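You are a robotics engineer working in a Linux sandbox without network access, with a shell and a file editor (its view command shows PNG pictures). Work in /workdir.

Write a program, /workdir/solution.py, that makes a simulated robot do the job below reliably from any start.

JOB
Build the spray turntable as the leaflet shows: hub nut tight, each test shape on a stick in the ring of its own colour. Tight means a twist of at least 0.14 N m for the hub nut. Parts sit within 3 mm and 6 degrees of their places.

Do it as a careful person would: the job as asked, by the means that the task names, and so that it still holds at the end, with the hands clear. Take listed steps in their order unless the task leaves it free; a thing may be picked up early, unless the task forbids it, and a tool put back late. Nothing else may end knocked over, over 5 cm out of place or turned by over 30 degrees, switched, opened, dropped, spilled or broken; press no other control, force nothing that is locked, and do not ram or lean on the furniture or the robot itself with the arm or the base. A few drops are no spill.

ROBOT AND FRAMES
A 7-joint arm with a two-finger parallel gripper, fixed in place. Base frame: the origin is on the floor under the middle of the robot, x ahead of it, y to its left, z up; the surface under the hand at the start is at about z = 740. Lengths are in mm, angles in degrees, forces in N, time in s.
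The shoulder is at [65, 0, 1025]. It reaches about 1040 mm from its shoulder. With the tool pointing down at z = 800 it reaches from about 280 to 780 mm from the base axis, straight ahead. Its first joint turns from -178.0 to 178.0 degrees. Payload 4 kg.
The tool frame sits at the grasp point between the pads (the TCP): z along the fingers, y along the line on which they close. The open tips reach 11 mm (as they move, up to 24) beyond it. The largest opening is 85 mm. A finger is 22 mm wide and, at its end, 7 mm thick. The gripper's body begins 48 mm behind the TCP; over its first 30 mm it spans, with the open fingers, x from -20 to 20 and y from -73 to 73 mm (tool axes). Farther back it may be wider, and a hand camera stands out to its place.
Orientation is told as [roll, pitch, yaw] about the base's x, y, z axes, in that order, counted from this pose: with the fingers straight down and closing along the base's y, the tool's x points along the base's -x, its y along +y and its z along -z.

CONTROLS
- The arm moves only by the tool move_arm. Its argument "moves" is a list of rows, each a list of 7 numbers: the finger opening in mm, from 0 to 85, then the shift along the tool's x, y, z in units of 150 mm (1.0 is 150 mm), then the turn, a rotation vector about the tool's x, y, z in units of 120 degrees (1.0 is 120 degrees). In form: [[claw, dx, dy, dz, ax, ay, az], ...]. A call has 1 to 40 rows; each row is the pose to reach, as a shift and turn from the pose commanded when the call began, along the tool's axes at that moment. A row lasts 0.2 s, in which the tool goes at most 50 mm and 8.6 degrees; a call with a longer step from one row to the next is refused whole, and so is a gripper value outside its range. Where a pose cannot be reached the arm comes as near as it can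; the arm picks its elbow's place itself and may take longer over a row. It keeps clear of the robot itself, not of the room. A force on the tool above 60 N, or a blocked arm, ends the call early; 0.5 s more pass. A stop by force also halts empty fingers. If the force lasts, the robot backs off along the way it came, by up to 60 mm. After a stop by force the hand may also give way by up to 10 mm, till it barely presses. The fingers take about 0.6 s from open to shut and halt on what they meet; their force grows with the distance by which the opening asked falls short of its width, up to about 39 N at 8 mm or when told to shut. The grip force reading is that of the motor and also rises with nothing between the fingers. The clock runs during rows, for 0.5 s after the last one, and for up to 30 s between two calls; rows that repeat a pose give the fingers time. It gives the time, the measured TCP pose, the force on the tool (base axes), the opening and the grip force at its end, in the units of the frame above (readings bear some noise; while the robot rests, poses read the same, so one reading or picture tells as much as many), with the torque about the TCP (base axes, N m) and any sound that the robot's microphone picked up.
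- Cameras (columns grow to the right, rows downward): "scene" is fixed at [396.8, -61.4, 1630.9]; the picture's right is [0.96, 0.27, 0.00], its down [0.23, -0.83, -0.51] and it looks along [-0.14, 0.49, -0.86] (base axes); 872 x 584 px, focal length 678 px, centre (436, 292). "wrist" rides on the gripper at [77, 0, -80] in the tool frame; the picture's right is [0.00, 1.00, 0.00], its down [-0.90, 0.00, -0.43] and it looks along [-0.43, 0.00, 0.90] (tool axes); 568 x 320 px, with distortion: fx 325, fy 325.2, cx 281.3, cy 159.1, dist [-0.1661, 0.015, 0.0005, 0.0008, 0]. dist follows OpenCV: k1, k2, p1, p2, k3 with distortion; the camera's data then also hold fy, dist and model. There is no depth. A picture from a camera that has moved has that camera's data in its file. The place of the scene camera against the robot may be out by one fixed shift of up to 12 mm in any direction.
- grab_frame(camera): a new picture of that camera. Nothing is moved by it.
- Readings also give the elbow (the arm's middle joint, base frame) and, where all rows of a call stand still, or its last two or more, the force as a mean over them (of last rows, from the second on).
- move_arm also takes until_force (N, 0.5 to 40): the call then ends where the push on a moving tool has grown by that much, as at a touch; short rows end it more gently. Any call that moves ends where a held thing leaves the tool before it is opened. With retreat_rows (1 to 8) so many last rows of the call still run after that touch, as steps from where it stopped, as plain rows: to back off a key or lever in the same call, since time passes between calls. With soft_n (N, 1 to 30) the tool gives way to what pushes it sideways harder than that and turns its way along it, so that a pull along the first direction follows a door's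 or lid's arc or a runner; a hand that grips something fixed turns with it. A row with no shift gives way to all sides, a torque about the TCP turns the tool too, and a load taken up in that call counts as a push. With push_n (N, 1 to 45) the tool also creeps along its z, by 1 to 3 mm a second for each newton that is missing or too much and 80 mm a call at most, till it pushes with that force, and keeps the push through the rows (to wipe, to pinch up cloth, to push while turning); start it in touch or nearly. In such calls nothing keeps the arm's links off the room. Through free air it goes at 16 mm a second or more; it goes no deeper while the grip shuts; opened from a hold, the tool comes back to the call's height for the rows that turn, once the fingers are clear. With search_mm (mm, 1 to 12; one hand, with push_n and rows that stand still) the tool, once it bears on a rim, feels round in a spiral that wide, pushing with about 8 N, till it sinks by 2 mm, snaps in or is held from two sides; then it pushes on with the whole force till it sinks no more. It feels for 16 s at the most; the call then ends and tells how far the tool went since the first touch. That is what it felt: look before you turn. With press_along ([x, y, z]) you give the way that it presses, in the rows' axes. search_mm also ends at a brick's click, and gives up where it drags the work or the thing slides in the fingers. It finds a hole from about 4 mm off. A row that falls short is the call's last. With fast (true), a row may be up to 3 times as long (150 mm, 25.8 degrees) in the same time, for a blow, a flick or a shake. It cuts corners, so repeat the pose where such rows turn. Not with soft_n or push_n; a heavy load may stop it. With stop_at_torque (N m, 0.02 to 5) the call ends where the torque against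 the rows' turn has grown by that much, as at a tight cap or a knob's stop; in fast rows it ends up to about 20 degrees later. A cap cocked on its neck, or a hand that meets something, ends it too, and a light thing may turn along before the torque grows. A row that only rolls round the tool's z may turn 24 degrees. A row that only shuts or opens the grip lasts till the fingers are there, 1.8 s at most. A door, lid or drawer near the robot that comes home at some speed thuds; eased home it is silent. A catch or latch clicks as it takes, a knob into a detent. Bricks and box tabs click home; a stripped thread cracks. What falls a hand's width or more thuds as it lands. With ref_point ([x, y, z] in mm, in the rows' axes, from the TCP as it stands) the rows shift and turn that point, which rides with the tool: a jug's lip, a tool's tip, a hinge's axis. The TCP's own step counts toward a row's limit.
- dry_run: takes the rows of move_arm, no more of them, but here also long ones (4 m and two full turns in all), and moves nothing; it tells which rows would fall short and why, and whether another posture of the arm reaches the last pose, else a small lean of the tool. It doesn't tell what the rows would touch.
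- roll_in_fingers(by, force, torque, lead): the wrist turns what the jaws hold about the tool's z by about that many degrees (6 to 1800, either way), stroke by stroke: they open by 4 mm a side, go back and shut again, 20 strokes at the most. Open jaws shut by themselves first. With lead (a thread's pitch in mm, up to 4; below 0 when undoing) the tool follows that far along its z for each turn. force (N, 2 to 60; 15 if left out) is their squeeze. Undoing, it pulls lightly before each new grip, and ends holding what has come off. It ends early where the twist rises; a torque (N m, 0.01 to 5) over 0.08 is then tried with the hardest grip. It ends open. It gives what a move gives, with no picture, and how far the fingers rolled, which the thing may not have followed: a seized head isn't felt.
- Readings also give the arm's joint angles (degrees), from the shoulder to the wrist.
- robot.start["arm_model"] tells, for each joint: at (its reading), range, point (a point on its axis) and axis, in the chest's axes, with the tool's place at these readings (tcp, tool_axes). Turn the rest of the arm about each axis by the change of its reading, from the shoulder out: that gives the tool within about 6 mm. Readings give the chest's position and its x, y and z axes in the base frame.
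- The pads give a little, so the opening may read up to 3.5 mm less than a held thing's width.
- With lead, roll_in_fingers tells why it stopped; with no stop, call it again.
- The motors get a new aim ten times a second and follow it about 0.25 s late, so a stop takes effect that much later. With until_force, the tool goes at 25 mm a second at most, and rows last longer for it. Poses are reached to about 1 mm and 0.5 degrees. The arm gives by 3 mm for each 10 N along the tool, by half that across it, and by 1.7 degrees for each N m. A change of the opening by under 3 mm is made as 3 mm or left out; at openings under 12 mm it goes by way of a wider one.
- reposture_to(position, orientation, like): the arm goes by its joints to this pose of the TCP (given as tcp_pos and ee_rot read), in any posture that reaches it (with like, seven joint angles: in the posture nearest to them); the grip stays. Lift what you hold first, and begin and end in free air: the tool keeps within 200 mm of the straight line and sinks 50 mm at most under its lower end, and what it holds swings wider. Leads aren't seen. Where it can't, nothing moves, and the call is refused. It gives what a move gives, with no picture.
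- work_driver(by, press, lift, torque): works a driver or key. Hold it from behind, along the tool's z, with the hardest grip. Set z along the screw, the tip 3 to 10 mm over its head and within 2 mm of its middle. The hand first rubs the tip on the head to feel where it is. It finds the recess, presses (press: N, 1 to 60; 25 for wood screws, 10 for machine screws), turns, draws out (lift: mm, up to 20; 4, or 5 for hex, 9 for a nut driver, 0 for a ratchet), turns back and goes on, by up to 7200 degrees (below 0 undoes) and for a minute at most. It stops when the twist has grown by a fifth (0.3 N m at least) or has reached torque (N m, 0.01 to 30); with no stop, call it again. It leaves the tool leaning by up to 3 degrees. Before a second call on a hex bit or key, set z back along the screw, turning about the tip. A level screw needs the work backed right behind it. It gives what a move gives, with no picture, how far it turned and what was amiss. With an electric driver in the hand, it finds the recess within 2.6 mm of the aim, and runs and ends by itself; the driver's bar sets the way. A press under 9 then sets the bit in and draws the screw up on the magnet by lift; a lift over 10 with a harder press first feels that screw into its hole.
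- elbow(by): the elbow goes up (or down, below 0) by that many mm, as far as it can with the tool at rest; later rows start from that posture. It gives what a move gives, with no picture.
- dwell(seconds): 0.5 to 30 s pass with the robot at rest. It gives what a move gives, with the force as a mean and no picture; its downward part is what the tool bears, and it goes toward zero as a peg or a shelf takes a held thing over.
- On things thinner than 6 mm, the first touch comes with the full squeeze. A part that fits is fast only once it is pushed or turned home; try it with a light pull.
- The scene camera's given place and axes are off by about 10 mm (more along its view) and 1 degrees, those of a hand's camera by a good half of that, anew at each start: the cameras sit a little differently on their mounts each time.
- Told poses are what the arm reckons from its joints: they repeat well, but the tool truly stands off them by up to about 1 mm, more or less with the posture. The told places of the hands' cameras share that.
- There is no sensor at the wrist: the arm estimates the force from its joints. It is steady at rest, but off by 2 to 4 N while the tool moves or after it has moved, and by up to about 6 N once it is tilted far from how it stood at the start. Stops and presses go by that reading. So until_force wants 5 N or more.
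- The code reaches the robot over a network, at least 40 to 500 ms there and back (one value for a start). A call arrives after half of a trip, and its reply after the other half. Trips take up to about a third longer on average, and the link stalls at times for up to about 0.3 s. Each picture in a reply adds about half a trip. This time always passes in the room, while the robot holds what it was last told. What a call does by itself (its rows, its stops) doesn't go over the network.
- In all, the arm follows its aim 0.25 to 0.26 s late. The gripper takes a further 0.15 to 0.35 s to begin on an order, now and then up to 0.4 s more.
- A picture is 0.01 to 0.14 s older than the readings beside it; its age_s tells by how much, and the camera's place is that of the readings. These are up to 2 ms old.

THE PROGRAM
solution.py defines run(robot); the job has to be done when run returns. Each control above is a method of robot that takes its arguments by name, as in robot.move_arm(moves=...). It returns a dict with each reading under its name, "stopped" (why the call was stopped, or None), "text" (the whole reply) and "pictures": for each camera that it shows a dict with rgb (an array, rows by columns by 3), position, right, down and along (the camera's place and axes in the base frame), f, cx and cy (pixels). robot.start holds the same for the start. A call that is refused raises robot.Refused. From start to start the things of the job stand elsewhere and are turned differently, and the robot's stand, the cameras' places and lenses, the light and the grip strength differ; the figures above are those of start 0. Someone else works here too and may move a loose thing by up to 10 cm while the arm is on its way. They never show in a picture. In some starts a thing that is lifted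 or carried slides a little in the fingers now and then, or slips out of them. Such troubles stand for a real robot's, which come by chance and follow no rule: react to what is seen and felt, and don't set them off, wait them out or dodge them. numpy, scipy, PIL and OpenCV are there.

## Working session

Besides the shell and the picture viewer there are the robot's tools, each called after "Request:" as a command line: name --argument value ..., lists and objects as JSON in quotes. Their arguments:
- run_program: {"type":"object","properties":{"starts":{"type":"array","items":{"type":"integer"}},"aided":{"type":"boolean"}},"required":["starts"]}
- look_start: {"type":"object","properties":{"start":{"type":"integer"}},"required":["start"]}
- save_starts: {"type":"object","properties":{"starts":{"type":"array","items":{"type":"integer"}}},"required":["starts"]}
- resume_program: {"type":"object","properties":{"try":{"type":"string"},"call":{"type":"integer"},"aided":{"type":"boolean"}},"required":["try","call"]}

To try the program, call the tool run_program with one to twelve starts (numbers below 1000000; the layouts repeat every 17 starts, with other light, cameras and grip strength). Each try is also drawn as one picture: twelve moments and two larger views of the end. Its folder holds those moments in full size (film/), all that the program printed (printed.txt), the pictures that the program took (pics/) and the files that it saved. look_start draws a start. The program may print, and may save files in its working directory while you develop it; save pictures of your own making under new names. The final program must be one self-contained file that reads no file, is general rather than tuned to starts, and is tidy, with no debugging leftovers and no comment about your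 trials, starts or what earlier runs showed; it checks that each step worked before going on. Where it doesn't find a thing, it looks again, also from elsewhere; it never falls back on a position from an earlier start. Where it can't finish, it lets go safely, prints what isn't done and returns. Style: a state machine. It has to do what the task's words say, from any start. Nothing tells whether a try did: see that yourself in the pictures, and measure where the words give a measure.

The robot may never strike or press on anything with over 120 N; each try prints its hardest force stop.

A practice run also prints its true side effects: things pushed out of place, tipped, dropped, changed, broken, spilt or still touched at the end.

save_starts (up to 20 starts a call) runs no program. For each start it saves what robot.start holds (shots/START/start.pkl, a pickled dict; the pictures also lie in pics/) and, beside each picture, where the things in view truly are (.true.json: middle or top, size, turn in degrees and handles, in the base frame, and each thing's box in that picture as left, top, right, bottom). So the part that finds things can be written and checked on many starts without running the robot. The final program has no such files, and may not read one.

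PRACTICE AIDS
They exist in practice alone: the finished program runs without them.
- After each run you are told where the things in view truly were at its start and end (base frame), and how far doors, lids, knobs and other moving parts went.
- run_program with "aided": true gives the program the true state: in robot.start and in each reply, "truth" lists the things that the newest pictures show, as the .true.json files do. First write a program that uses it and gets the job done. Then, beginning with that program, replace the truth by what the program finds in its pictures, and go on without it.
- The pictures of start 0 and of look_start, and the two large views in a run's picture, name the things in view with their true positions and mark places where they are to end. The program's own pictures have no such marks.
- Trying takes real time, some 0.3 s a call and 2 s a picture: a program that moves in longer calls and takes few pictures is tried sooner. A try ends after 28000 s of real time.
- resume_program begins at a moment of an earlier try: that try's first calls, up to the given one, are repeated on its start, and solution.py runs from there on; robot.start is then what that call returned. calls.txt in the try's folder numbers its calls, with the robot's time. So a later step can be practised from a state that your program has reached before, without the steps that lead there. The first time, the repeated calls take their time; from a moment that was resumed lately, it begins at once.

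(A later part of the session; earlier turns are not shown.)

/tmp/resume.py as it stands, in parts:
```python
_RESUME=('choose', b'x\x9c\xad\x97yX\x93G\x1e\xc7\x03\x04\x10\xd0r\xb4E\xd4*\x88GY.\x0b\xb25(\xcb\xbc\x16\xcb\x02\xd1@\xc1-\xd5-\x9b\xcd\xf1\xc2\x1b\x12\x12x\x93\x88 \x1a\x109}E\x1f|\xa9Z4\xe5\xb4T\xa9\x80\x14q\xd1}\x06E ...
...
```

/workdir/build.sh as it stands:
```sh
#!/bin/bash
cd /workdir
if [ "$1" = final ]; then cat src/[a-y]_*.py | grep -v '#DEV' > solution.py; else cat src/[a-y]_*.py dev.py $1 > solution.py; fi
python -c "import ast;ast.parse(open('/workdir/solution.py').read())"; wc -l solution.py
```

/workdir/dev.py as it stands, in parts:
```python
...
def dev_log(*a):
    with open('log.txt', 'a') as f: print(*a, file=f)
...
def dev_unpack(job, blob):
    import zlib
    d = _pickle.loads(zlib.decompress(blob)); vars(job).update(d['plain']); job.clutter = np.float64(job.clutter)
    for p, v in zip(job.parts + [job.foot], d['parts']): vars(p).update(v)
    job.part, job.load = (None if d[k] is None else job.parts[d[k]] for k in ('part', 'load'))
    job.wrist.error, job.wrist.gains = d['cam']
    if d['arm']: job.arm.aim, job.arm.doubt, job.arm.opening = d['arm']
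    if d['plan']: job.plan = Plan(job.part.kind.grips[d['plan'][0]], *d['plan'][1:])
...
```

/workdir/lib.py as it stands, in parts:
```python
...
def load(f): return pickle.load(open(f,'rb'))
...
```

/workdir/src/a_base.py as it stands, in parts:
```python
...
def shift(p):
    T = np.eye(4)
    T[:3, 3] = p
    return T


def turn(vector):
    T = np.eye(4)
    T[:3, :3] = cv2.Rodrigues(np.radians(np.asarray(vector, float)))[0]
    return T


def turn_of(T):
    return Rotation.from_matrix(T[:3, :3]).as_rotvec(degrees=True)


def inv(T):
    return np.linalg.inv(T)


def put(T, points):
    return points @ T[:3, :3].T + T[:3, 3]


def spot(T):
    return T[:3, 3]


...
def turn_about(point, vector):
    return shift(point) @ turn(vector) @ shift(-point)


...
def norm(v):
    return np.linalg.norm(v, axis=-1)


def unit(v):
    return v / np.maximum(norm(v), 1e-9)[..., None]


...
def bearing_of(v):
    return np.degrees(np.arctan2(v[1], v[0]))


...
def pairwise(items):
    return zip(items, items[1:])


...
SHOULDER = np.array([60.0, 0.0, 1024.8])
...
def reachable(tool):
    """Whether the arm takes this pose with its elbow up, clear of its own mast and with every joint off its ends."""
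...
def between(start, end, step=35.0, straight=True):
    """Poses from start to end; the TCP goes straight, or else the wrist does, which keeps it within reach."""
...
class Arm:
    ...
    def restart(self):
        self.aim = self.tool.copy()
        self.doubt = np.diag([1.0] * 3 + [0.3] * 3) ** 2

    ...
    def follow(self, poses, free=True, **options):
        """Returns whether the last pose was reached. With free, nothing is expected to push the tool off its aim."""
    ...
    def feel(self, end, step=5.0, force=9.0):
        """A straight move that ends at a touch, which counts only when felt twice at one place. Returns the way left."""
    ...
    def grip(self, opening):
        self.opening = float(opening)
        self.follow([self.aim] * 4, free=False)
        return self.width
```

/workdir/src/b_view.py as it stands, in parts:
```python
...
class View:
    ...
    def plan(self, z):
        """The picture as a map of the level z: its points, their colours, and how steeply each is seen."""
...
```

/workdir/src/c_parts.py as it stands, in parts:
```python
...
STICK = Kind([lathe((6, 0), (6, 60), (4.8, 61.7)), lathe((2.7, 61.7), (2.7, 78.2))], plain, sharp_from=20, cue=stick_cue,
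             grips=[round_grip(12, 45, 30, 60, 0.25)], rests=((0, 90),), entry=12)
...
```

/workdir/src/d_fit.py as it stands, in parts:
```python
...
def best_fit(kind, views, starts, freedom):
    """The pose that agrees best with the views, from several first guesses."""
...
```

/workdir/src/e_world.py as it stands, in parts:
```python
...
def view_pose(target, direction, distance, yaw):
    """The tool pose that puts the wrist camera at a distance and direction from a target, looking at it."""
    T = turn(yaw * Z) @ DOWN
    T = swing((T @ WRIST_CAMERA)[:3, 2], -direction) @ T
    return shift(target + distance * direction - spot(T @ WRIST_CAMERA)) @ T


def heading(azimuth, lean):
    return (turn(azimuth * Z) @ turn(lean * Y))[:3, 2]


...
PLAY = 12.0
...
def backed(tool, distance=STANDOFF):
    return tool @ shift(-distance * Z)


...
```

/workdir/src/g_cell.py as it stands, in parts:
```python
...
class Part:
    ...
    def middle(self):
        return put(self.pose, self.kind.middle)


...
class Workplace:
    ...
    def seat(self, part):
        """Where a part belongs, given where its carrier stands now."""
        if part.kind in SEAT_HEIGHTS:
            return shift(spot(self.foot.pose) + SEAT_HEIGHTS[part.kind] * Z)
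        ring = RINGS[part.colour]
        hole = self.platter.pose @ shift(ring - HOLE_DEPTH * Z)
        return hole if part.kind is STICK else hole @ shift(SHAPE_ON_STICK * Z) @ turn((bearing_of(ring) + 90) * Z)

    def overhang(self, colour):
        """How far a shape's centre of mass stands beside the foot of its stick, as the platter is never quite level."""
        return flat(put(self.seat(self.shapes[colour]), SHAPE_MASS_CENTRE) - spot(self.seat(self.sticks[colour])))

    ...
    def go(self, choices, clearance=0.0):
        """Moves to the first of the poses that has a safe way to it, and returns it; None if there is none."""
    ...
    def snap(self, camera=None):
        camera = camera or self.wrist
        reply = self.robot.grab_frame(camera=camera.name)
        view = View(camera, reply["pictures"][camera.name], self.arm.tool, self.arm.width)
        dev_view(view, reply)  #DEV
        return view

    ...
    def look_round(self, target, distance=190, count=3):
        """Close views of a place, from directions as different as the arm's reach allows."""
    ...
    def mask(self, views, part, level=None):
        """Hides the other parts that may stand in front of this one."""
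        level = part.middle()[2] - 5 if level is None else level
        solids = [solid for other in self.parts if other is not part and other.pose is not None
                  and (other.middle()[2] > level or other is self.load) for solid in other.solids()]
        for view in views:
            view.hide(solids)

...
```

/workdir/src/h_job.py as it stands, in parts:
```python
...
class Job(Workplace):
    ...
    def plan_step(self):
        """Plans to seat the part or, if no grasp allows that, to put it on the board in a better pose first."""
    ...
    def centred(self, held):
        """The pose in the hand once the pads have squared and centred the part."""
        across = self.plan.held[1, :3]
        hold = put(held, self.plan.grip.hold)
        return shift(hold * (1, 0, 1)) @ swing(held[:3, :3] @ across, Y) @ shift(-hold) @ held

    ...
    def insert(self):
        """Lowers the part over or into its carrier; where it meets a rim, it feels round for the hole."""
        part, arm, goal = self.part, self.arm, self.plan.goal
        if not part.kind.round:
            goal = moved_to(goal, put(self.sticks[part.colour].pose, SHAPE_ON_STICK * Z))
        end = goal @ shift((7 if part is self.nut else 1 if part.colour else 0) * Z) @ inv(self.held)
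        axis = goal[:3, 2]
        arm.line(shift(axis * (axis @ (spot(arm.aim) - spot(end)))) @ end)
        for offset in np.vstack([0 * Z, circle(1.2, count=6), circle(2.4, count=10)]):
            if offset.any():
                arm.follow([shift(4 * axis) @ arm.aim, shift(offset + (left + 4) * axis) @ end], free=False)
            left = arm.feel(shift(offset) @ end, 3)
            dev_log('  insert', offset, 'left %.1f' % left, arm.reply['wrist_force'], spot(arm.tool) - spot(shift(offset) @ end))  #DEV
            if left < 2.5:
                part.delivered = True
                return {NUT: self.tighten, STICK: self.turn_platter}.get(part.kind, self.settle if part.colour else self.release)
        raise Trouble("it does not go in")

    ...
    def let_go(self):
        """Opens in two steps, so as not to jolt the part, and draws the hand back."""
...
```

```bash
cd /workdir && grep -n -A200 'EXAMINE yellow shape' runs/026_start9/log.txt | cut -c1-400 | head -170
```

```text
263:[1216] EXAMINE yellow shape  (view 141)
264-  measure stick for the yellow ring [284.6 438.2 817.5] tilt 3.3 yaw -48.2 0.70 0.82 0.82 err [ 0.6 -0.8 -0.5] tilt 2 yaw -17.0
265-  measure yellow shape [453.2 488.3 762.9] tilt 1.0 yaw 29.3 0.91 0.78 0.96 err [ 0.2 -0.7 -0.1] tilt 0 yaw 29.0
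266-[1253] PLAN_STEP yellow shape  (view 147)
267-  plan seat w 34 lean 0 > 2 hold [0. 0. 0.]
268-[1253] PICK yellow shape  (view 147)
269-  measure yellow shape [453.1 488.3 762.8] tilt 1.1 yaw 29.1 0.92 0.76 0.95 0.94 err [ 0.1 -0.7 -0.2] tilt 0 yaw 29.0
270-  width 33.9
271-  hand [-0.1 -0.2 -0.1] [0.1 0.3 0. ] ag 0.94 w 33.9 err [ 0.1 -0.7 -0.2] tilt 0 yaw 29.0
272-[1267] CARRY yellow shape  (view 149)
273-  hand [-0.2 -0.2 -0. ] [ 0.1  0.1 -0.1] ag 0.83 w 33.9 err [-0.1 -0.1 -0.2] tilt 2 yaw -3.0
274-  carrier 0.93 n 90
275-[1270] INSERT yellow shape  (view 150)
276-  insert [0. 0. 0.] left 0.0 [-0.1, -0.3, -1.8] [-0.1 -0.2 -0.2]
277-[1274] SETTLE yellow shape  (view 150)
278-[1276] RELEASE yellow shape  (view 150)
279-[1282] INSPECT yellow shape  (view 150)
280-  measure platter [288.1 499.9 792.9] tilt 2.3 yaw -48.1 0.98 0.96 0.97 err [ 0.1 -0.1 -0.1] tilt 2 yaw -48.0
281-  measure yellow shape [278.3 438.  862.3] tilt 7.4 yaw -3.2 0.97 0.68 0.90 err [ 0.3 -0.   0.3] tilt 6 yaw -3.0
282-  seat yellow shape False [-3.7 -0.3  1. ] [ 2.5 -4.7  0. ]
283-  measure green shape [347.9 497.  863.7] tilt 0.8 yaw 87.0 0.73 0.94 0.57 err [-0.1 -0.  -0.3] tilt 2 yaw 87.0
284-  seat green shape True [0.7 0.2 0. ] [ 1.7 -0.6  0.1]
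285-  measure blue shape [288.5 562.3 861.4] tilt 2.8 yaw 177.1 0.72 0.80 0.92 err [ 0.5 -0.7 -0.6] tilt 2 yaw 177.0
286-  seat blue shape True [-0.2  0.3  0.4] [ 2.  -0.4  0.3]
287-  measure red shape [223.2 503.6 859.5] tilt 4.2 yaw -93.7 0.92 0.81 0.92 err [ 0.2 -0.4 -0.5] tilt 2 yaw -93.0
288-  seat red shape True [-0.3  0.1  0.7] [ 1.9 -0.1 -0.5]
289-[1302] CHOOSE yellow shape  (view 153)
290:[1302] EXAMINE yellow shape  (view 153)
291-  measure yellow shape [278.  437.8 861.3] tilt 7.3 yaw -3.0 0.85 0.60 0.80 err [-0.  -0.2 -0.7] tilt 6 yaw -3.0
292-[1323] PLAN_STEP yellow shape  (view 156)
293-  plan seat w 34 lean 5 > 3 hold [-0.  0.  0.]
294-[1323] PICK yellow shape  (view 156)
295-  measure yellow shape [277.9 437.9 861.3] tilt 6.8 yaw -3.1 0.83 0.59 0.79 0.76 err [-0.1 -0.1 -0.7] tilt 6 yaw -3.0
296-  width 33.9
297-  hand [-0.3 -0.2  0.1] [0.2 0.1 0.2] ag 0.74 w 33.9 err [-0.2 -0.2 -0.7] tilt 6 yaw -3.0
298-  carrier 0.95 n 104
299-[1335] STRAIGHTEN yellow shape  (view 158)
300-[1340] SETTLE yellow shape  (view 158)
301-[1342] RELEASE yellow shape  (view 158)
302-[1348] INSPECT yellow shape  (view 158)
303-  measure platter [288.  499.7 793.2] tilt 2.3 yaw -48.0 0.95 0.98 0.97 err [ 0.  -0.3  0.2] tilt 2 yaw -48.0
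304-  measure yellow shape [278.5 437.5 862. ] tilt 8.4 yaw -3.4 0.95 0.68 0.89 err [ 0.5 -0.5  0. ] tilt 7 yaw -3.0
305-  seat yellow shape False [-3.6 -0.1  0.8] [ 2.5 -5.7 -0.2]
306-  measure green shape [347.7 496.5 864. ] tilt 1.7 yaw 88.0 0.74 0.94 0.57 err [ 0.7 -0.5  0. ] tilt 2 yaw 87.0
307-  seat green shape True [0.5 0.2 0.1] [ 1.2 -1.1  1. ]
308-  measure blue shape [287.8 561.7 861.9] tilt 2.6 yaw 177.1 0.70 0.75 0.92 err [-0.2 -0.3 -0.1] tilt 2 yaw 177.0
309-  seat blue shape True [-0.8  0.3  0.2] [ 1.6 -0.   0.1]
310-  measure red shape [222.8 502.8 859.6] tilt 3.9 yaw -93.2 0.88 0.81 0.94 err [-0.2 -0.2 -0.4] tilt 2 yaw -93.0
311-  seat red shape True [-0.6  0.   0.5] [ 1.6 -0.2 -0.3]
312-[1368] CHOOSE yellow shape  (view 161)
313:[1368] EXAMINE yellow shape  (view 161)
314-  measure yellow shape [278.2 437.3 860.7] tilt 7.6 yaw -3.3 0.86 0.63 0.81 err [ 0.2 -0.7 -1.3] tilt 7 yaw -3.0
315-[1390] PLAN_STEP yellow shape  (view 164)
316-  plan seat w 34 lean 4 > 3 hold [ 0. -0.  0.]
317-[1390] PICK yellow shape  (view 164)
318-  measure yellow shape [278.1 437.5 860.7] tilt 7.2 yaw -3.3 0.84 0.60 0.80 0.75 err [ 0.1 -0.5 -1.3] tilt 7 yaw -3.0
319-  width 33.9
320-  hand [ 0.1 -0.4 -0.6] [ 0.2  0.1 -0. ] ag 0.77 w 33.9 err [ 0.1 -0.2 -1.3] tilt 7 yaw -3.0
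321-  carrier 0.93 n 106
322-[1402] STRAIGHTEN yellow shape  (view 166)
323-[1408] SETTLE yellow shape  (view 166)
324-[1409] RELEASE yellow shape  (view 166)
325-[1415] INSPECT yellow shape  (view 166)
326-  measure platter [288.1 499.9 793.1] tilt 2.3 yaw -48.1 0.95 0.96 0.97 err [ 0.1 -0.1  0.1] tilt 2 yaw -48.0
327-  measure yellow shape [279.3 438.6 862.3] tilt 8.7 yaw -2.4 0.96 0.64 0.90 err [0.3 0.6 0.3] tilt 8 yaw -3.0
328-  seat yellow shape False [-2.7  0.6  0.9] [ 2.3 -6.   0.9]
329-  measure green shape [347.9 496.7 863.8] tilt 1.7 yaw 87.7 0.73 0.94 0.58 err [ 0.9 -0.3 -0.2] tilt 2 yaw 87.0
330-  seat green shape True [ 0.7  0.2 -0.2] [ 1.  -0.9  0.8]
331-  measure blue shape [288.1 562.1 861.7] tilt 2.6 yaw 177.1 0.70 0.73 0.94 err [ 0.1  0.1 -0.3] tilt 2 yaw 177.0
332-  seat blue shape True [-0.6  0.3  0.2] [ 1.6 -0.2  0.2]
333-  measure red shape [223.  503.3 859.5] tilt 4.0 yaw -93.5 0.89 0.80 0.92 err [-0.   0.3 -0.5] tilt 2 yaw -93.0
334-  seat red shape True [-0.5 -0.   0.6] [ 1.7 -0.2 -0.4]
335-[1435] CHOOSE yellow shape  (view 169)
336:[1435] EXAMINE yellow shape  (view 169)
337-  measure yellow shape [278.7 438.2 861. ] tilt 8.1 yaw -2.5 0.84 0.60 0.78 err [-0.3  0.2 -1. ] tilt 8 yaw -3.0
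338-[1457] PLAN_STEP yellow shape  (view 172)
339-  plan seat w 34 lean 5 > 3 hold [0. 0. 0.]
340-[1457] PICK yellow shape  (view 172)
341-  measure yellow shape [278.6 438.4 860.9] tilt 7.7 yaw -2.4 0.79 0.58 0.77 0.75 err [-0.4  0.4 -1.1] tilt 8 yaw -3.0
342-  width 33.9
343-  hand [ 0.2 -0.4 -0.5] [ 0.2  0.  -0. ] ag 0.76 w 33.9 err [-0.4 -0.2 -1. ] tilt 7 yaw -2.0
344-  carrier 0.95 n 93
345-[1468] STRAIGHTEN yellow shape  (view 174)
346-[1474] SETTLE yellow shape  (view 174)
347-[1476] RELEASE yellow shape  (view 174)
348-[1482] INSPECT yellow shape  (view 174)
349-  measure platter [288.  499.9 793. ] tilt 2.3 yaw -48.3 0.96 0.96 0.97 err [-0.  -0.1  0. ] tilt 2 yaw -48.0
350-  measure yellow shape [278.6 438.9 862.1] tilt 8.3 yaw -2.5 0.96 0.65 0.93 err [-0.4 -0.1  0.1] tilt 8 yaw -3.0
351-  seat yellow shape False [-3.  1.  1.] [ 0.9 -5.9  0.9]
352-  measure green shape [347.7 496.5 863.8] tilt 1.9 yaw 87.7 0.73 0.94 0.59 err [ 0.7 -0.5 -0.2] tilt 2 yaw 87.0
353-  seat green shape True [ 0.6  0.2 -0.1] [ 0.9 -1.   1. ]
354-  measure blue shape [288.2 562.1 861.8] tilt 2.5 yaw 177.1 0.71 0.77 0.94 err [ 0.2  0.1 -0.2] tilt 2 yaw 177.0
355-  seat blue shape True [-0.6  0.3  0.3] [ 1.7 -0.4  0.4]
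356-  measure red shape [222.8 503.5 859.5] tilt 3.7 yaw -93.7 0.91 0.81 0.94 err [-0.2 -0.5 -0.5] tilt 2 yaw -94.0
357-  seat red shape True [-0.6  0.2  0.7] [ 1.4 -0.3 -0.4]
358-[1502] CHOOSE yellow shape  (view 177)
359:[1502] EXAMINE yellow shape  (view 177)
360-  measure yellow shape [278.2 438.8 860.8] tilt 9.4 yaw -2.3 0.85 0.59 0.82 err [-0.8 -0.2 -1.2] tilt 8 yaw -3.0
361-[1524] PLAN_STEP yellow shape  (view 180)
362-  plan seat w 34 lean 7 > 3 hold [ 0.  0. -0.]
363-[1524] PICK yellow shape  (view 180)
364-  measure yellow shape [278.2 439.  860.7] tilt 8.7 yaw -2.3 0.82 0.56 0.81 0.74 err [-0.8 -0.  -1.3] tilt 8 yaw -3.0
365-  width 33.9
366-  hand [-0.2 -0.3 -0.6] [0.3 0.  0.4] ag 0.75 w 33.9 err [-0.8 -0.1 -1.3] tilt 8 yaw -2.0
367-  carrier 0.95 n 96
368-[1536] STRAIGHTEN yellow shape  (view 182)
369-[1542] SETTLE yellow shape  (view 182)
370-[1543] RELEASE yellow shape  (view 182)
371-[1550] INSPECT yellow shape  (view 182)
372-  measure platter [288.1 499.9 792.9] tilt 2.2 yaw -48.5 0.97 0.96 0.94 err [ 0.1 -0.1 -0.1] tilt 2 yaw -48.0
373-  measure yellow shape [278.2 438.9 862.5] tilt 9.1 yaw -3.5 0.96 0.65 0.90 err [ 0.2 -0.1  0.5] tilt 8 yaw -4.0
374-  seat yellow shape False [-3.7  0.5  1.1] [ 2.6 -6.7  0. ]
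375-  measure green shape [348.1 496.7 863.4] tilt 1.9 yaw 87.9 0.73 0.93 0.57 err [ 0.1 -0.3 -0.6] tilt 2 yaw 86.0
376-  seat green shape True [ 0.7  0.  -0.1] [ 0.9 -1.7  1.3]
377-  measure blue shape [288.9 562.5 861.3] tilt 2.7 yaw 177.0 0.67 0.81 0.92 err [-0.1 -0.5 -0.7] tilt 2 yaw 177.0
378-  seat blue shape True [-0.4  0.3  0.4] [ 1.9 -0.5  0.5]
379-  measure red shape [223.2 504.2 859.5] tilt 3.7 yaw -94.1 0.89 0.81 0.90 err [ 0.2  0.2 -0.5] tilt 2 yaw -94.0
380-  seat red shape True [-0.5  0.1  0.6] [ 1.5 -0.2 -0.6]
381-[1570] CHOOSE yellow shape  (view 185)
382:[1570] EXAMINE yellow shape  (view 185)
383-  measure yellow shape [277.9 438.7 861.4] tilt 9.2 yaw -3.5 0.84 0.60 0.81 err [-0.1 -0.3 -0.6] tilt 8 yaw -4.0
384-[1591] PLAN_STEP yellow shape  (view 188)
385-  plan seat w 34 lean 6 > 3 hold [-0.  0.  0.]
386-[1591] PICK yellow shape  (view 188)
387-  measure yellow shape [277.8 438.9 861.4] tilt 8.7 yaw -3.5 0.82 0.60 0.80 0.75 err [-0.2 -0.1 -0.6] tilt 8 yaw -4.0
388-  width 33.9
389-  hand [-0.4 -0.4 -0. ] [ 0.2 -0.1  0.2] ag 0.76 w 33.9 err [-0.2 -0.1 -0.6] tilt 8 yaw -4.0
390-  carrier 0.92 n 91
391-[1602] STRAIGHTEN yellow shape  (view 190)
392-[1608] SETTLE yellow shape  (view 190)
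393-[1610] RELEASE yellow shape  (view 190)
394-[1616] INSPECT yellow shape  (view 190)
395-  measure platter [288.2 500.  792.9] tilt 2.1 yaw -48.5 0.97 0.98 0.99 err [ 0.2 -0.  -0.1] tilt 2 yaw -48.0
396-  measure yellow shape [278.7 438.8 862.3] tilt 8.8 yaw -3.4 0.96 0.67 0.93 err [-0.3 -0.2  0.3] tilt 8 yaw -4.0
397-  seat yellow shape False [-3.1  0.4  0.8] [ 2.3 -6.4  0.2]
398-  measure green shape [347.8 497.1 863.7] tilt 0.9 yaw 86.9 0.69 0.92 0.65 err [-0.2  0.1 -0.3] tilt 2 yaw 86.0
399-  seat green shape True [0.3 0.6 0.2] [1.3 0.2 0.4]
400-  measure blue shape [288.8 562.5 861.2] tilt 2.7 yaw 176.7 0.69 0.79 0.95 err [-0.2 -0.5 -0.8] tilt 2 yaw 177.0
401-  seat blue shape True [-0.6  0.3  0.2] [ 1.8 -0.2  0.1]
402-  measure red shape [223.3 504.2 859.5] tilt 4.1 yaw -94.0 0.90 0.82 0.95 err [ 0.3  0.2 -0.5] tilt 2 yaw -94.0
403-  seat red shape True [-0.5  0.1  0.5] [ 2.  -0.2 -0.5]
404-[1636] CHOOSE yellow shape  (view 193)
405:[1636] EXAMINE yellow shape  (view 193)
406-  measure yellow shape [278.3 438.7 861.3] tilt 8.6 yaw -3.2 0.85 0.62 0.82 err [-0.7 -0.3 -0.7] tilt 8 yaw -4.0
407-[1658] PLAN_STEP yellow shape  (view 196)
408-  plan seat w 34 lean 5 > 3 hold [-0. -0.  0.]
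409-[1658] PICK yellow shape  (view 196)
410-  measure yellow shape [278.2 438.8 861.2] tilt 8.1 yaw -3.2 0.82 0.60 0.81 0.76 err [-0.8 -0.2 -0.8] tilt 8 yaw -4.0
411-  width 33.6
412-  hand [-0.1 -0.3 -0.3] [0.2 0.1 0.1] ag 0.75 w 33.6 err [-0.8 -0.4 -0.7] tilt 8 yaw -3.0
413-  carrier 0.94 n 95
414-[1670] STRAIGHTEN yellow shape  (view 198)
415-[1676] SETTLE yellow shape  (view 198)
416-[1677] RELEASE yellow shape  (view 198)
417-[1683] INSPECT yellow shape  (view 198)
418-  measure platter [288.1 500.  792.9] tilt 2.1 yaw -48.6 0.97 0.97 0.98 err [ 0.1 -0.  -0.1] tilt 2 yaw -49.0
419-  measure yellow shape [278.2 438.7 862.2] tilt 8.8 yaw -3.5 0.97 0.70 0.92 err [ 0.2 -0.3  0.2] tilt 8 yaw -4.0
420-  seat yellow shape False [-3.5  0.3  0.9] [ 2.2 -6.5  0.2]
421-  measure green shape [347.9 496.6 863.5] tilt 1.5 yaw 87.4 0.70 0.94 0.60 err [ 0.9 -0.4 -0.5] tilt 2 yaw 86.0
422-  seat green shape True [0.4 0.3 0.1] [ 0.9 -0.9  0.9]
423-  measure blue shape [288.8 562.5 861.4] tilt 2.5 yaw 176.6 0.71 0.80 0.96 err [-0.2 -0.5 -0.6] tilt 2 yaw 177.0
424-  seat blue shape True [-0.6  0.4  0.3] [ 1.6 -0.2  0.2]
425-  measure red shape [223.1 504.3 859.5] tilt 3.9 yaw -94.2 0.90 0.81 0.95 err [ 0.1  0.3 -0.5] tilt 2 yaw -94.0
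426-  seat red shape True [-0.7  0.2  0.6] [ 1.8 -0.2 -0.6]
427-[1703] CHOOSE yellow shape  (view 201)
428:[1703] EXAMINE yellow shape  (view 201)
429-  measure yellow shape [277.5 438.5 861.1] tilt 8.6 yaw -3.4 0.86 0.60 0.78 err [-0.5 -0.5 -0.9] tilt 8 yaw -4.0
430-[1725] PLAN_STEP yellow shape  (view 204)
431-  plan seat w 34 lean 5 > 3 hold [-0. -0.  0.]
432-[1725] PICK yellow shape  (view 204)
```

```bash
cd /workdir && cat runs/026_start1/calls.txt | sed -n 50,130p | cut -c1-250
```

```text
50 145.7 s move_arm
51 145.9 s grab_frame
52 149.6 s move_arm
53 149.8 s grab_frame
54 153.4 s move_arm
55 153.7 s grab_frame
56 156.9 s move_arm
57 157.1 s grab_frame
58 160.8 s move_arm
59 161.0 s grab_frame
60 163.8 s move_arm
61 165.1 s move_arm
62 166.5 s move_arm
63 167.8 s move_arm
64 169.5 s move_arm
65 171.1 s move_arm
66 173.8 s move_arm
67 174.0 s grab_frame
68 175.4 s move_arm
69 176.8 s move_arm
70 178.1 s move_arm
71 179.4 s move_arm
72 180.7 s move_arm
73 182.0 s move_arm
74 207.1 s move_arm
75 208.5 s move_arm
76 209.8 s move_arm
77 211.1 s move_arm
78 212.4 s move_arm
79 213.7 s move_arm
80 215.1 s move_arm
81 216.4 s move_arm
82 217.7 s move_arm
83 219.0 s move_arm
84 220.3 s move_arm
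85 221.7 s move_arm
86 223.8 s move_arm
87 225.0 s move_arm
88 226.3 s move_arm
89 227.7 s move_arm
90 229.1 s move_arm
91 230.4 s move_arm
92 231.7 s move_arm
93 233.0 s move_arm
94 234.3 s move_arm
95 235.7 s move_arm
96 237.4 s move_arm
97 238.8 s move_arm
98 240.1 s move_arm
99 241.4 s move_arm
100 243.0 s move_arm
101 244.4 s move_arm
102 245.7 s move_arm
103 247.0 s move_arm
104 248.3 s move_arm
105 249.6 s move_arm
106 251.0 s move_arm
107 254.3 s move_arm
108 254.5 s grab_frame
109 258.9 s move_arm
110 259.1 s grab_frame
111 262.2 s move_arm
112 262.4 s grab_frame
113 266.7 s move_arm
114 266.8 s grab_frame
115 269.8 s move_arm
116 271.1 s move_arm
117 272.4 s move_arm
118 273.8 s move_arm
119 275.1 s move_arm
120 276.5 s move_arm
121 278.3 s move_arm
122 279.6 s move_arm
123 280.9 s move_arm
124 282.2 s move_arm
125 283.5 s move_arm
126 284.9 s move_arm
127 286.3 s move_arm
128 287.6 s move_arm
129 288.9 s move_arm
```

```bash
cd /workdir && for s in 0 2 11 9 6; do echo == $s; grep -E 'seat (stick|yellow|green|red|blue)|STRAIGHT|TROUBLE|STOP' runs/026_start$s/log.txt | cut -c1-160 | awk '!/seat (green|blue|red) shape/ || !seen[$2]++' | head -24; done; sed -n '/STRAIGHTEN/,$p' runs/026_start9/log.txt | grep -E 'measure yellow' | tail -8
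```

```text
== 0
  seat stick for the green ring True [0.2 0.1 0.1] [ 0.1  0.4 29.8]
  seat stick for the blue ring True [0.  0.4 0.4] [0.2 0.1 0.9]
  seat stick for the red ring True [-0.3  0.2 -0.3] [ 0.2 -0.1 -1.1]
  seat stick for the yellow ring True [-0.6 -0.   0.1] [ 0.3 -0.3  0.3]
  seat green shape True [0.1 0.2 0.4] [0.9 0.4 0.8]
  seat blue shape True [-0.1  0.3  0. ] [-0.5 -0.8 -0. ]
  seat red shape True [-0.5 -0.1  0.3] [ 0.9 -0.  -0.2]
  seat yellow shape True [-0.6 -0.1  0.3] [ 0.9  0.1 -0.8]
  seat yellow shape True [-0.7  0.2  0.5] [ 1.2 -0.5 -0. ]
== 2
  seat stick for the green ring True [-0.2  0.3 -0.1] [ 0.1  0.3 -1.1]
  seat stick for the blue ring True [-0.1 -0.1  0.6] [ 0.5 -0.1  0.9]
  seat stick for the red ring True [-0.   0.1 -0.4] [ 0.5 -0.8 31.5]
  seat stick for the yellow ring True [-0.3 -0.3 -0.3] [ 0.1 -0.3  3.3]
  seat green shape True [0.1 0.6 0.1] [1.5 0.3 0.8]
  seat blue shape True [ 0.2 -0.3 -0.1] [ 1.5  0.4 -0.3]
  seat red shape True [-0.3 -0.   0.3] [ 1.9 -0.1 -0.1]
  seat yellow shape True [-0.6  1.6  0.3] [ 0.4 -1.4  0.5]
  seat yellow shape True [-0.8  2.   0.4] [ 0.5 -1.7  0. ]
== 11
  seat stick for the green ring True [-0.1  0.2  0.3] [ 0.2  0.2 -0. ]
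  seat stick for the blue ring True [0.  0.1 0.4] [ 0.3 -0.2 30.3]
  seat stick for the red ring True [-0.2  0.4  0.2] [ 0.4 -0.  46.3]
  seat stick for the yellow ring True [-0.3  0.3  0.4] [-0.1 -0.1  0.5]
  seat green shape True [-0.1  1.   0.4] [0.3 0.4 1. ]
  seat blue shape True [-0.2  0.8  0.3] [ 1.4  0.4 -0.3]
  seat red shape True [-0.   0.7  0.6] [ 1.8  0.1 -0.7]
  seat yellow shape True [-0.4  0.1  0.4] [ 1.2  0.3 -0. ]
  seat yellow shape True [-0.2  0.7  0.8] [1.2 0.1 0. ]
== 9
  seat stick for the green ring True [ 0.5 -0.2 -0. ] [0.4 0.2 2. ]
  seat stick for the blue ring True [0.1 0.1 0.4] [ 0.7 -0.3 -0.3]
  seat stick for the red ring True [-0.3  0.   0. ] [ 0.2 -0.2 46. ]
  seat stick for the yellow ring True [ 0.   0.4 -0.2] [ 0.  -0.3 32.5]
  seat green shape True [0.5 0.3 0.1] [ 1.2 -0.2  0.5]
  seat blue shape True [-0.4  0.3  0.4] [ 1.3 -0.3  0.1]
  seat red shape True [-0.4  0.   0.6] [ 1.6 -0.1 -0.4]
  seat yellow shape False [-3.7 -0.3  1. ] [ 2.5 -4.7  0. ]
[1335] STRAIGHTEN yellow shape  (view 158)
  seat yellow shape False [-3.6 -0.1  0.8] [ 2.5 -5.7 -0.2]
[1402] STRAIGHTEN yellow shape  (view 166)
  seat yellow shape False [-2.7  0.6  0.9] [ 2.3 -6.   0.9]
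[1468] STRAIGHTEN yellow shape  (view 174)
  seat yellow shape False [-3.  1.  1.] [ 0.9 -5.9  0.9]
[1536] STRAIGHTEN yellow shape  (view 182)
  seat yellow shape False [-3.7  0.5  1.1] [ 2.6 -6.7  0. ]
[1602] STRAIGHTEN yellow shape  (view 190)
  seat yellow shape False [-3.1  0.4  0.8] [ 2.3 -6.4  0.2]
[1670] STRAIGHTEN yellow shape  (view 198)
  seat yellow shape False [-3.5  0.3  0.9] [ 2.2 -6.5  0.2]
[1737] STRAIGHTEN yellow shape  (view 206)
  seat yellow shape False [-3.5  0.7  0.8] [ 1.5 -6.6  0.3]
[1803] STRAIGHTEN yellow shape  (view 214)
  seat yellow shape False [-3.4  0.7  0.8] [ 2.  -6.5  1. ]
== 6
  seat stick for the green ring True [-0.4 -0.1 -0.1] [ 0.7  0.5 17.1]
  seat stick for the blue ring True [-0.2 -0.2  0.4] [0.4 0.1 0.1]
  STOP stopped in row 10: the held thing left the tool; the commanded pose is now the measured one .3]
TROUBLE the arm was stopped on its way
  seat stick for the red ring True [-0.7 -0.  -0.6] [  0.1   0.6 -13.5]
TROUBLE no grasp reaches it
TROUBLE no grasp reaches it
  measure yellow shape [277.3 438.9 860.8] tilt 8.4 yaw -2.9 0.82 0.59 0.77 0.76 err [-0.7 -0.1 -1.2] tilt 8 yaw -3.0
  measure yellow shape [278.9 438.9 862.3] tilt 8.2 yaw -4.3 0.94 0.69 0.90 err [-0.1 -0.1  0.3] tilt 7 yaw -4.0
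  measure yellow shape [278.2 438.9 861.2] tilt 6.9 yaw -4.2 0.85 0.61 0.82 err [-0.8 -0.1 -0.8] tilt 7 yaw -4.0
  measure yellow shape [278.2 439.1 861.2] tilt 6.6 yaw -4.1 0.82 0.58 0.81 0.74 err [-0.8  0.1 -0.8] tilt 7 yaw -4.0
  measure yellow shape [276.2 439.8 862. ] tilt 9.8 yaw -3.9 0.96 0.68 0.94 err [ 0.2 -0.2  0. ] tilt 9 yaw -4.0
  measure yellow shape [276.  439.5 861.3] tilt 9.8 yaw -3.7 0.83 0.60 0.79 err [ 0.  -0.5 -0.7] tilt 9 yaw -4.0
  measure yellow shape [276.1 439.7 861.3] tilt 9.3 yaw -3.4 0.78 0.60 0.77 0.70 err [ 0.1 -0.3 -0.7] tilt 9 yaw -4.0
  measure yellow shape [273.1 437.1 861.6] tilt 12.0 yaw -5.1 0.96 0.70 0.95 err [ 0.1  0.1 -0.4] tilt 11 yaw -5.0
```

View /workdir/runs/026_start9/film.png

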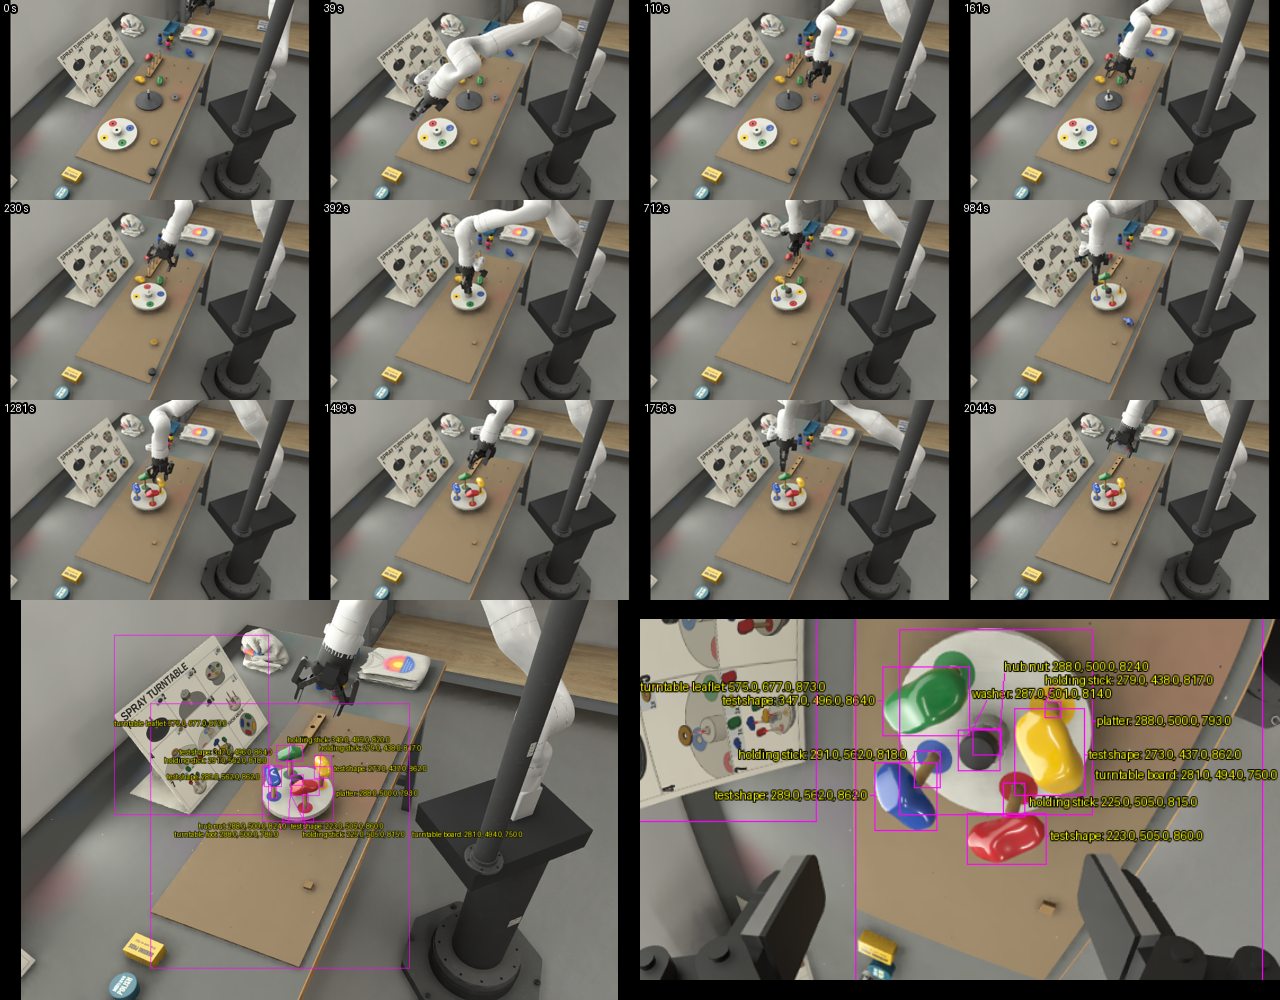

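```bash
cd /workdir && cat rs.py; cat lib.py | head -40; python - <<'E'
import pickle, numpy as np
f=open('runs/026_start9/views.pkl','rb'); i=0; last=None
while True:
    try: v=pickle.load(f)
    except EOFError: break
    if i>=141 and v['truth']:
        s=[(t['name'][:5],t['centre'],t['tilt']) for t in v['truth'] if t['name'] in('holding stick','test shape') and abs(t['centre'][1]-438)<8 and abs(t['centre'][0]-280)<12]
        if s!=last and len(s)==2: print(i,s); last=s
    if i==150: print([t for t in v['truth'] if t['name']=='test shape'][0])
    i+=1
E
```

```text
"""rs.py RUN [CALL [extra.py]] : lists resumable states, or builds solution.py to resume at one"""
import sys,pickle,os,zlib
def stream(f):
    with open(f,'rb') as h:
        while True:
            try: yield pickle.load(h)
            except EOFError: return
S=list(stream(f'runs/{sys.argv[1]}/states.pkl'))
if len(sys.argv)==2:
    print(' '.join('%d:%s/%s'%(c,n[:3],pickle.loads(zlib.decompress(b))['part']) for c,n,b in S))
else:
    c,n,b=[s for s in S if s[0]==int(sys.argv[2])][-1]
    open('/tmp/resume.py','w').write('\n_RESUME=%r\n'%((n,b),)+(open(sys.argv[3]).read() if len(sys.argv)>3 else ''))
    os.system('./build.sh /tmp/resume.py')
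import glob,pickle,json,sys,time
exec(compile(''.join(open(f).read() for f in sorted(glob.glob('/workdir/src/[a-y]_*.py'))),'main','exec'))
np.set_printoptions(precision=2,suppress=True,linewidth=200)
def load(f): return pickle.load(open(f,'rb'))
FOOT_AT={0:(218,501,-45),1:(147,571,-45),2:(608,300,-90),3:(324,536,-45),4:(608,350,-90),5:(253,536,-45),6:(359,571,-45),7:(289,571,-45),8:(147,571,-45),9:(289,501,-45),10:(324,536,-45),11:(508,350,-90),12:(608,300,-90),13:(324,536,-45),14:(253,536,-45),15:(253,536,-45),16:(182,536,-45)}
def truth0(s): return json.load(open(f'/workdir/shots/{s}/pics/000_scene.true.json'))['things']
def session(s,run=None):
    f=sorted(glob.glob(f'/workdir/runs/{run or "*"}_start{s}/log.pkl'))[0 if run is None else -1]; L=load(f); cams={n:Camera(n) for n in('scene','wrist')}
    for l in L:
        l['pic']['rgb']=cv2.imdecode(l['pic']['rgb'],1); l['view']=View(cams[l['cam']],l['pic'],l['tool'],l['width'])
    return L,cams
def mont(out,ims,cols,scale=1):
    ims=[np.clip(i,0,255).astype(np.uint8) for i in ims]; ims=[np.dstack([i]*3) if i.ndim==2 else i for i in ims]
    ims=[cv2.resize(i,None,fx=scale,fy=scale,interpolation=cv2.INTER_CUBIC if scale>1 else cv2.INTER_AREA) for i in ims]
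    h=max(i.shape[0] for i in ims);w=max(i.shape[1] for i in ims); M=np.zeros(((len(ims)+cols-1)//cols*h,cols*w,3),np.uint8)
    for k,i in enumerate(ims): M[k//cols*h:k//cols*h+i.shape[0],k%cols*w:k%cols*w+i.shape[1]]=i
    cv2.imwrite(out,M[...,::-1])
def prep(s,run='016'):
    L,c=session(s,run); hi=[l['view'] for l in L if l['tag']=='high'][0]; board=board_frame([hi],find_foot(hi)); learn_colours(hi,board)
    for l in L: l['view'].refresh()
    cal=[l['view'] for l in L if l['tag'] in('cal','high','survey')]; foot=calibrate(cal,shift(spot(board)))
    for l in L: l['view'].refresh()
    return L,c,board,foot,cal
def draw(view,T,kind,zoom=3,half=50,reach=2.5):
    c=view.pixels(put(T,kind.points.mean(0))); o=np.round(c-half); M=np.float32([[zoom,0,-o[0]*zoom],[0,zoom,-o[1]*zoom]])
    im=cv2.warpAffine(np.clip(view.rgb,0,255),M,(int(2*half*zoom),)*2,flags=cv2.INTER_CUBIC).clip(0,255).astype(np.uint8).copy()
    if reach:
      for ch,pts,px,n in outline(view,T,kind,3):
        for p in px: cv2.circle(im,tuple(np.int32(np.round((p-o)*zoom))),1,(255,0,255),-1)
    return im
def stream(f):
    out=[]
    with open(f,'rb') as h:
        while True:
            try: out.append(pickle.load(h))
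            except EOFError: return out
def runviews(run,idx=None):
    R=stream(f'/workdir/runs/{run}/views.pkl'); cam=Camera('wrist',R[-1]['error'],R[-1]['gains']); V={}
    for i,r in enumerate(R):
        if idx is None or i in idx:
149 [('test ', [282.0, 439.0, 886.0], 2), ('holdi', [284.0, 439.0, 818.0], 2)]
150 [('test ', [278.0, 438.0, 862.0], 6), ('holdi', [282.0, 438.0, 818.0], 5)]
{'name': 'test shape', 'centre': [223.0, 504.0, 860.0], 'size': [68.0, 34.0, 34.0], 'yaw': -93.0, 'tilt': 2, 'foot_top_z': [842.0, 878.0]}
158 [('test ', [278.0, 438.0, 862.0], 7), ('holdi', [282.0, 438.0, 817.0], 4)]
165 [('test ', [278.0, 437.0, 862.0], 7), ('holdi', [282.0, 438.0, 817.0], 5)]
166 [('test ', [279.0, 438.0, 862.0], 8), ('holdi', [283.0, 438.0, 817.0], 4)]
173 [('test ', [279.0, 438.0, 862.0], 7), ('holdi', [283.0, 438.0, 817.0], 4)]
174 [('test ', [279.0, 439.0, 862.0], 8), ('holdi', [282.0, 438.0, 817.0], 4)]
181 [('test ', [279.0, 439.0, 862.0], 8), ('holdi', [282.0, 439.0, 817.0], 4)]
182 [('test ', [278.0, 439.0, 862.0], 8), ('holdi', [282.0, 439.0, 818.0], 4)]
190 [('test ', [279.0, 439.0, 862.0], 8), ('holdi', [282.0, 439.0, 818.0], 3)]
197 [('test ', [279.0, 439.0, 862.0], 8), ('holdi', [282.0, 438.0, 818.0], 3)]
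198 [('test ', [278.0, 439.0, 862.0], 8), ('holdi', [282.0, 439.0, 818.0], 4)]
206 [('test ', [278.0, 439.0, 862.0], 8), ('holdi', [282.0, 438.0, 817.0], 4)]
213 [('test ', [278.0, 438.0, 862.0], 8), ('holdi', [282.0, 438.0, 817.0], 4)]
214 [('test ', [278.0, 439.0, 862.0], 8), ('holdi', [281.0, 439.0, 817.0], 4)]
222 [('test ', [279.0, 439.0, 862.0], 7), ('holdi', [282.0, 439.0, 818.0], 3)]
230 [('test ', [276.0, 440.0, 862.0], 9), ('holdi', [281.0, 439.0, 818.0], 5)]
238 [('test ', [273.0, 437.0, 862.0], 11), ('holdi', [279.0, 438.0, 817.0], 7)]
```

View /workdir/start0/pics/000_scene.png

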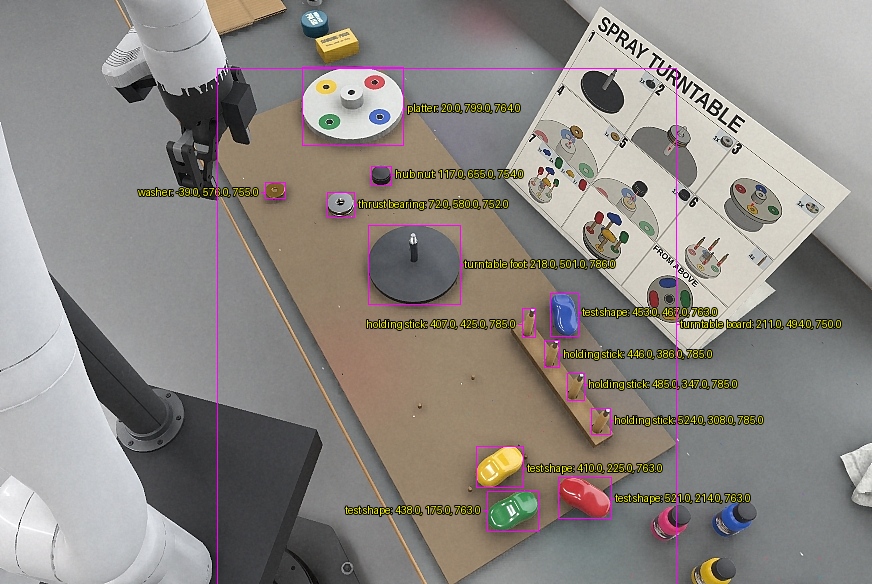

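```bash
cd /workdir && python rs.py 026_start9; python rs.py 026_start0; python rs.py 026_start6;  python rs.py 026_start1; sed -n 40,60p lib.py
```

```text
30:cho/None 44:car/0 46:ins/0 60:cho/0 74:car/1 76:ins/1 90:cho/1 103:car/2 105:ins/2 119:cho/2 132:car/3 134:ins/3 149:cho/3 162:car/4 164:ins/4 180:cho/4 193:car/5 195:ins/5 210:cho/5 224:car/6 226:ins/6 241:cho/6 255:car/7 257:ins/7 272:cho/7 292:car/8 294:ins/8 309:cho/8 328:car/9 336:cho/9 356:car/9 364:cho/9 384:car/9 386:ins/9 401:cho/9 422:car/10 424:ins/10 439:cho/10 459:car/11 461:ins/11 476:cho/11 503:cho/11 530:cho/11 557:cho/11 584:cho/11 611:cho/11 638:cho/11 665:cho/11 692:cho/11 719:cho/11 746:cho/11 773:cho/11
30:cho/None 44:car/0 46:ins/0 60:cho/0 73:car/1 75:ins/1 89:cho/1 102:car/2 104:ins/2 118:cho/2 131:car/3 133:ins/3 147:cho/3 160:car/4 162:ins/4 178:cho/4 191:car/5 193:ins/5 208:cho/5 221:car/6 223:ins/6 238:cho/6 252:car/7 254:ins/7 269:cho/7 291:car/8 299:cho/8 319:car/8 321:ins/8 336:cho/8 355:car/9 357:ins/9 371:cho/9 391:car/10 393:ins/10 408:cho/10 428:car/11 430:ins/11 444:cho/11
30:cho/None 44:car/0 46:ins/0 60:cho/0 73:car/1 75:ins/1 89:cho/1 102:car/2 104:ins/2 118:cho/2 131:car/3 133:ins/3 148:cho/3 162:car/4 164:ins/4 180:cho/4 194:car/5 196:ins/5 211:cho/5 225:car/6 228:sea/6 244:cho/6 259:car/6 261:ins/6 276:cho/6 284:sea/7 300:cho/7 300:sea/7 316:cho/7 322:sea/7 338:cho/7 346:sea/7 362:cho/7 368:sea/7 384:cho/7 391:sea/7 407:cho/7 407:sea/7 423:cho/7 429:sea/7 445:cho/7 452:sea/7 468:cho/7 474:sea/7 490:cho/7 496:sea/7 512:cho/7 519:sea/7 535:cho/7
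30:cho/None 44:car/0 47:sea/0 73:cho/0 87:sea/0
        if idx is None or i in idx:
            V[i]=View(cam if r['cam']=='wrist' else Camera('scene'),dict(r['pic'],rgb=cv2.imdecode(r['png'],1)),r['tool'],r['width']); V[i].truth=r['truth']
    return V
KINDS={'foot':FOOT,'thrust bearing':BEARING,'platter':PLATTER,'washer':WASHER,'hub nut':NUT,**{f'{c} shape':SHAPES[c] for c in RINGS},**{f'stick for the {c} ring':STICK for c in RINGS}}
```

```bash
cd /workdir && cat > /tmp/x1.py <<'E'

def _tr(view, part, job):
    c = spot(job.seat(job.sticks[part.colour]))
    return [(t['name'][:5], t['centre'], t['tilt']) for t in (view.truth or []) if t['name'] in ('holding stick', 'test shape') and norm((np.array(t['centre']) - c)[:2]) < 25]
def _look(job, part, poses):
    views = []
    for T in poses:
        job.go([T]); views.append(job.snap())
    stick = job.sticks[part.colour]
    job.mask(views, part); part.pose = best_fit(part.kind, views, [part.pose, job.seat(part)], (6,6,6,10,10,10))
    job.mask(views, stick); stick.pose = best_fit(STICK, views, [stick.pose, job.seat(stick)], (3,3,0.3,4,4,0))
    S = job.seat(part); H = job.seat(stick)
    dev_log('   shape', put(inv(S) @ part.pose, 11.6 * Z) - 11.6 * Z, turn_of(inv(S) @ part.pose), 'stick foot', S[:3,:3].T @ (spot(stick.pose) - spot(H)), 'top', S[:3,:3].T @ (put(stick.pose, 78.2*Z) - put(H, 78.2*Z)), _tr(views[-1], part, job))
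def experiment(job):
    part = job.part = job.shapes['yellow']; arm = job.arm
    S = job.seat(part); target = part.middle() - 25 * Z
    yaw = bearing_of(target - SHOULDER) - 180
    poses = [view_pose(target, heading(bearing_of(S[:2,0]) - 90 + a, 42), 170, yaw) for a in (-25, 25)]
    poses = [T for T in poses if reachable(T)]
    dev_log('poses', len(poses))
    if len(poses) < 2: poses = [v.tool for v in job.look_round(target, 170, 2)]
    _look(job, part, poses)
    for d, p, dz, push in TRIALS:
        job.plan_step(); g = job.plan.grip
        arm.grip(g.width + PLAY); job.go([backed(part.pose @ inv(job.plan.held))])
        arm.feel(part.pose @ inv(job.plan.held), force=12); arm.grip(g.width - 12)
        job.load, job.held = part, job.centred(inv(arm.tool) @ part.pose)
        S = job.seat(part); end = shift(Z) @ S @ inv(job.held)
        back = turn_about(spot(job.seat(job.sticks['yellow'])), 8.5 * unit(np.cross(job.overhang('yellow'), Z)))
        fin = S @ shift(d * X + 11.6 * Z) @ turn(-p * Y) @ shift(-11.6 * Z) @ inv(job.held)
        arm.follow([T for leg in pairwise([arm.aim, end, back @ end, shift(Z) @ fin]) for T in between(*leg, 1.5)], free=False)
        arm.follow([shift(k * Z) @ fin for k in (1, 0.5, dz, dz)], free=False)
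        if push:
            z0 = arm.tool[2, 3]
            arm.follow([arm.aim] * 15, free=False, push_n=push); dev_log('push', arm.tool[2, 3] - z0, arm.reply['wrist_force'], arm.reply['text'][-200:]); arm.restart()
        dev_log('TRIAL', d, p, dz, push, 'force', arm.reply['wrist_force'], 'off', S[:3,:3].T @ (spot(arm.tool) - spot(fin)))
        job.let_go()
        _look(job, part, poses)
TRIALS = [(d, p, -0.4, 0) for p in (0, 2) for d in (0.6, 0, -0.6, -1.2)] + [(0, 0, -1.2, 0), (0, 2, -1.2, 0), (0, 1, 0.4, 0), (0, 0, 0, 15), (0, 0, 0, 30)]
def dev_resume(job, state):
    dev_unpack(job, _RESUME[1]); experiment(job); return None
E
python rs.py 026_start9 476 /tmp/x1.py
```

```text
1616 solution.py
```

Request:
resume_program --try "026_start9" --call 476 --aided true

```text
start 9: the program ran to its end; ended at 1810 s after 205 calls; force stops 0; side effects: none; picture: runs/027_start9/film.png
truly, at the start (base frame, mm): thrust bearing middle [255.0, 366.0, 752.0], turned 149.0 degrees; platter middle [144.0, 712.0, 764.0], turned 138.0 degrees; washer middle [32.0, 576.0, 755.0], turned -45.0 degrees; holding stick middle [478.0, 425.0, 785.0], turned -45.0 degrees; test shape middle [634.0, 364.0, 763.0], turned -52.0 degrees; holding stick middle [517.0, 386.0, 785.0], turned -45.0 degrees; test shape middle [453.0, 489.0, 763.0], turned 29.0 degrees; holding stick middle [555.0, 347.0, 785.0], turned -45.0 degrees; test shape middle [402.0, 389.0, 763.0], turned -28.0 degrees; holding stick middle [594.0, 308.0, 785.0], turned -45.0 degrees; test shape middle [580.0, 110.0, 754.0], turned -169.0 degrees; hub nut middle [-100.0, 640.0, 754.0], turned 158.0 degrees; ink middle [695.0, 207.0, 777.0], turned -45.0 degrees; thinner middle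 [748.0, 161.0, 777.0], turned -45.0 degrees
truly, at the end (base frame, mm): platter middle [288.0, 500.0, 793.0], turned -48.0 degrees; washer middle [287.0, 501.0, 814.0], turned -119.0 degrees; holding stick middle [348.0, 497.0, 820.0], turned -28.0 degrees; test shape middle [223.0, 503.0, 860.0], turned -93.0 degrees; holding stick middle [290.0, 562.0, 818.0], turned -23.0 degrees; test shape middle [272.0, 436.0, 861.0], turned -3.0 degrees; holding stick middle [225.0, 503.0, 815.0], turned -3.0 degrees; test shape middle [347.0, 497.0, 864.0], turned 87.0 degrees; holding stick middle [280.0, 437.0, 817.0], turned -3.0 degrees; test shape middle [288.0, 562.0, 862.0], turned 177.0 degrees; hub nut middle [288.0, 500.0, 824.0], turned 106.0 degrees; turntable foot middle [288.0, 500.0, 786.0], turned -53.0 degrees; turntable board middle [281.0, 494.0, 750.0], turned -45.0 degrees; turntable leaflet middle [575.0, 677.0, 873.0], turned -47.0 degrees
Not done: yellow shape
```

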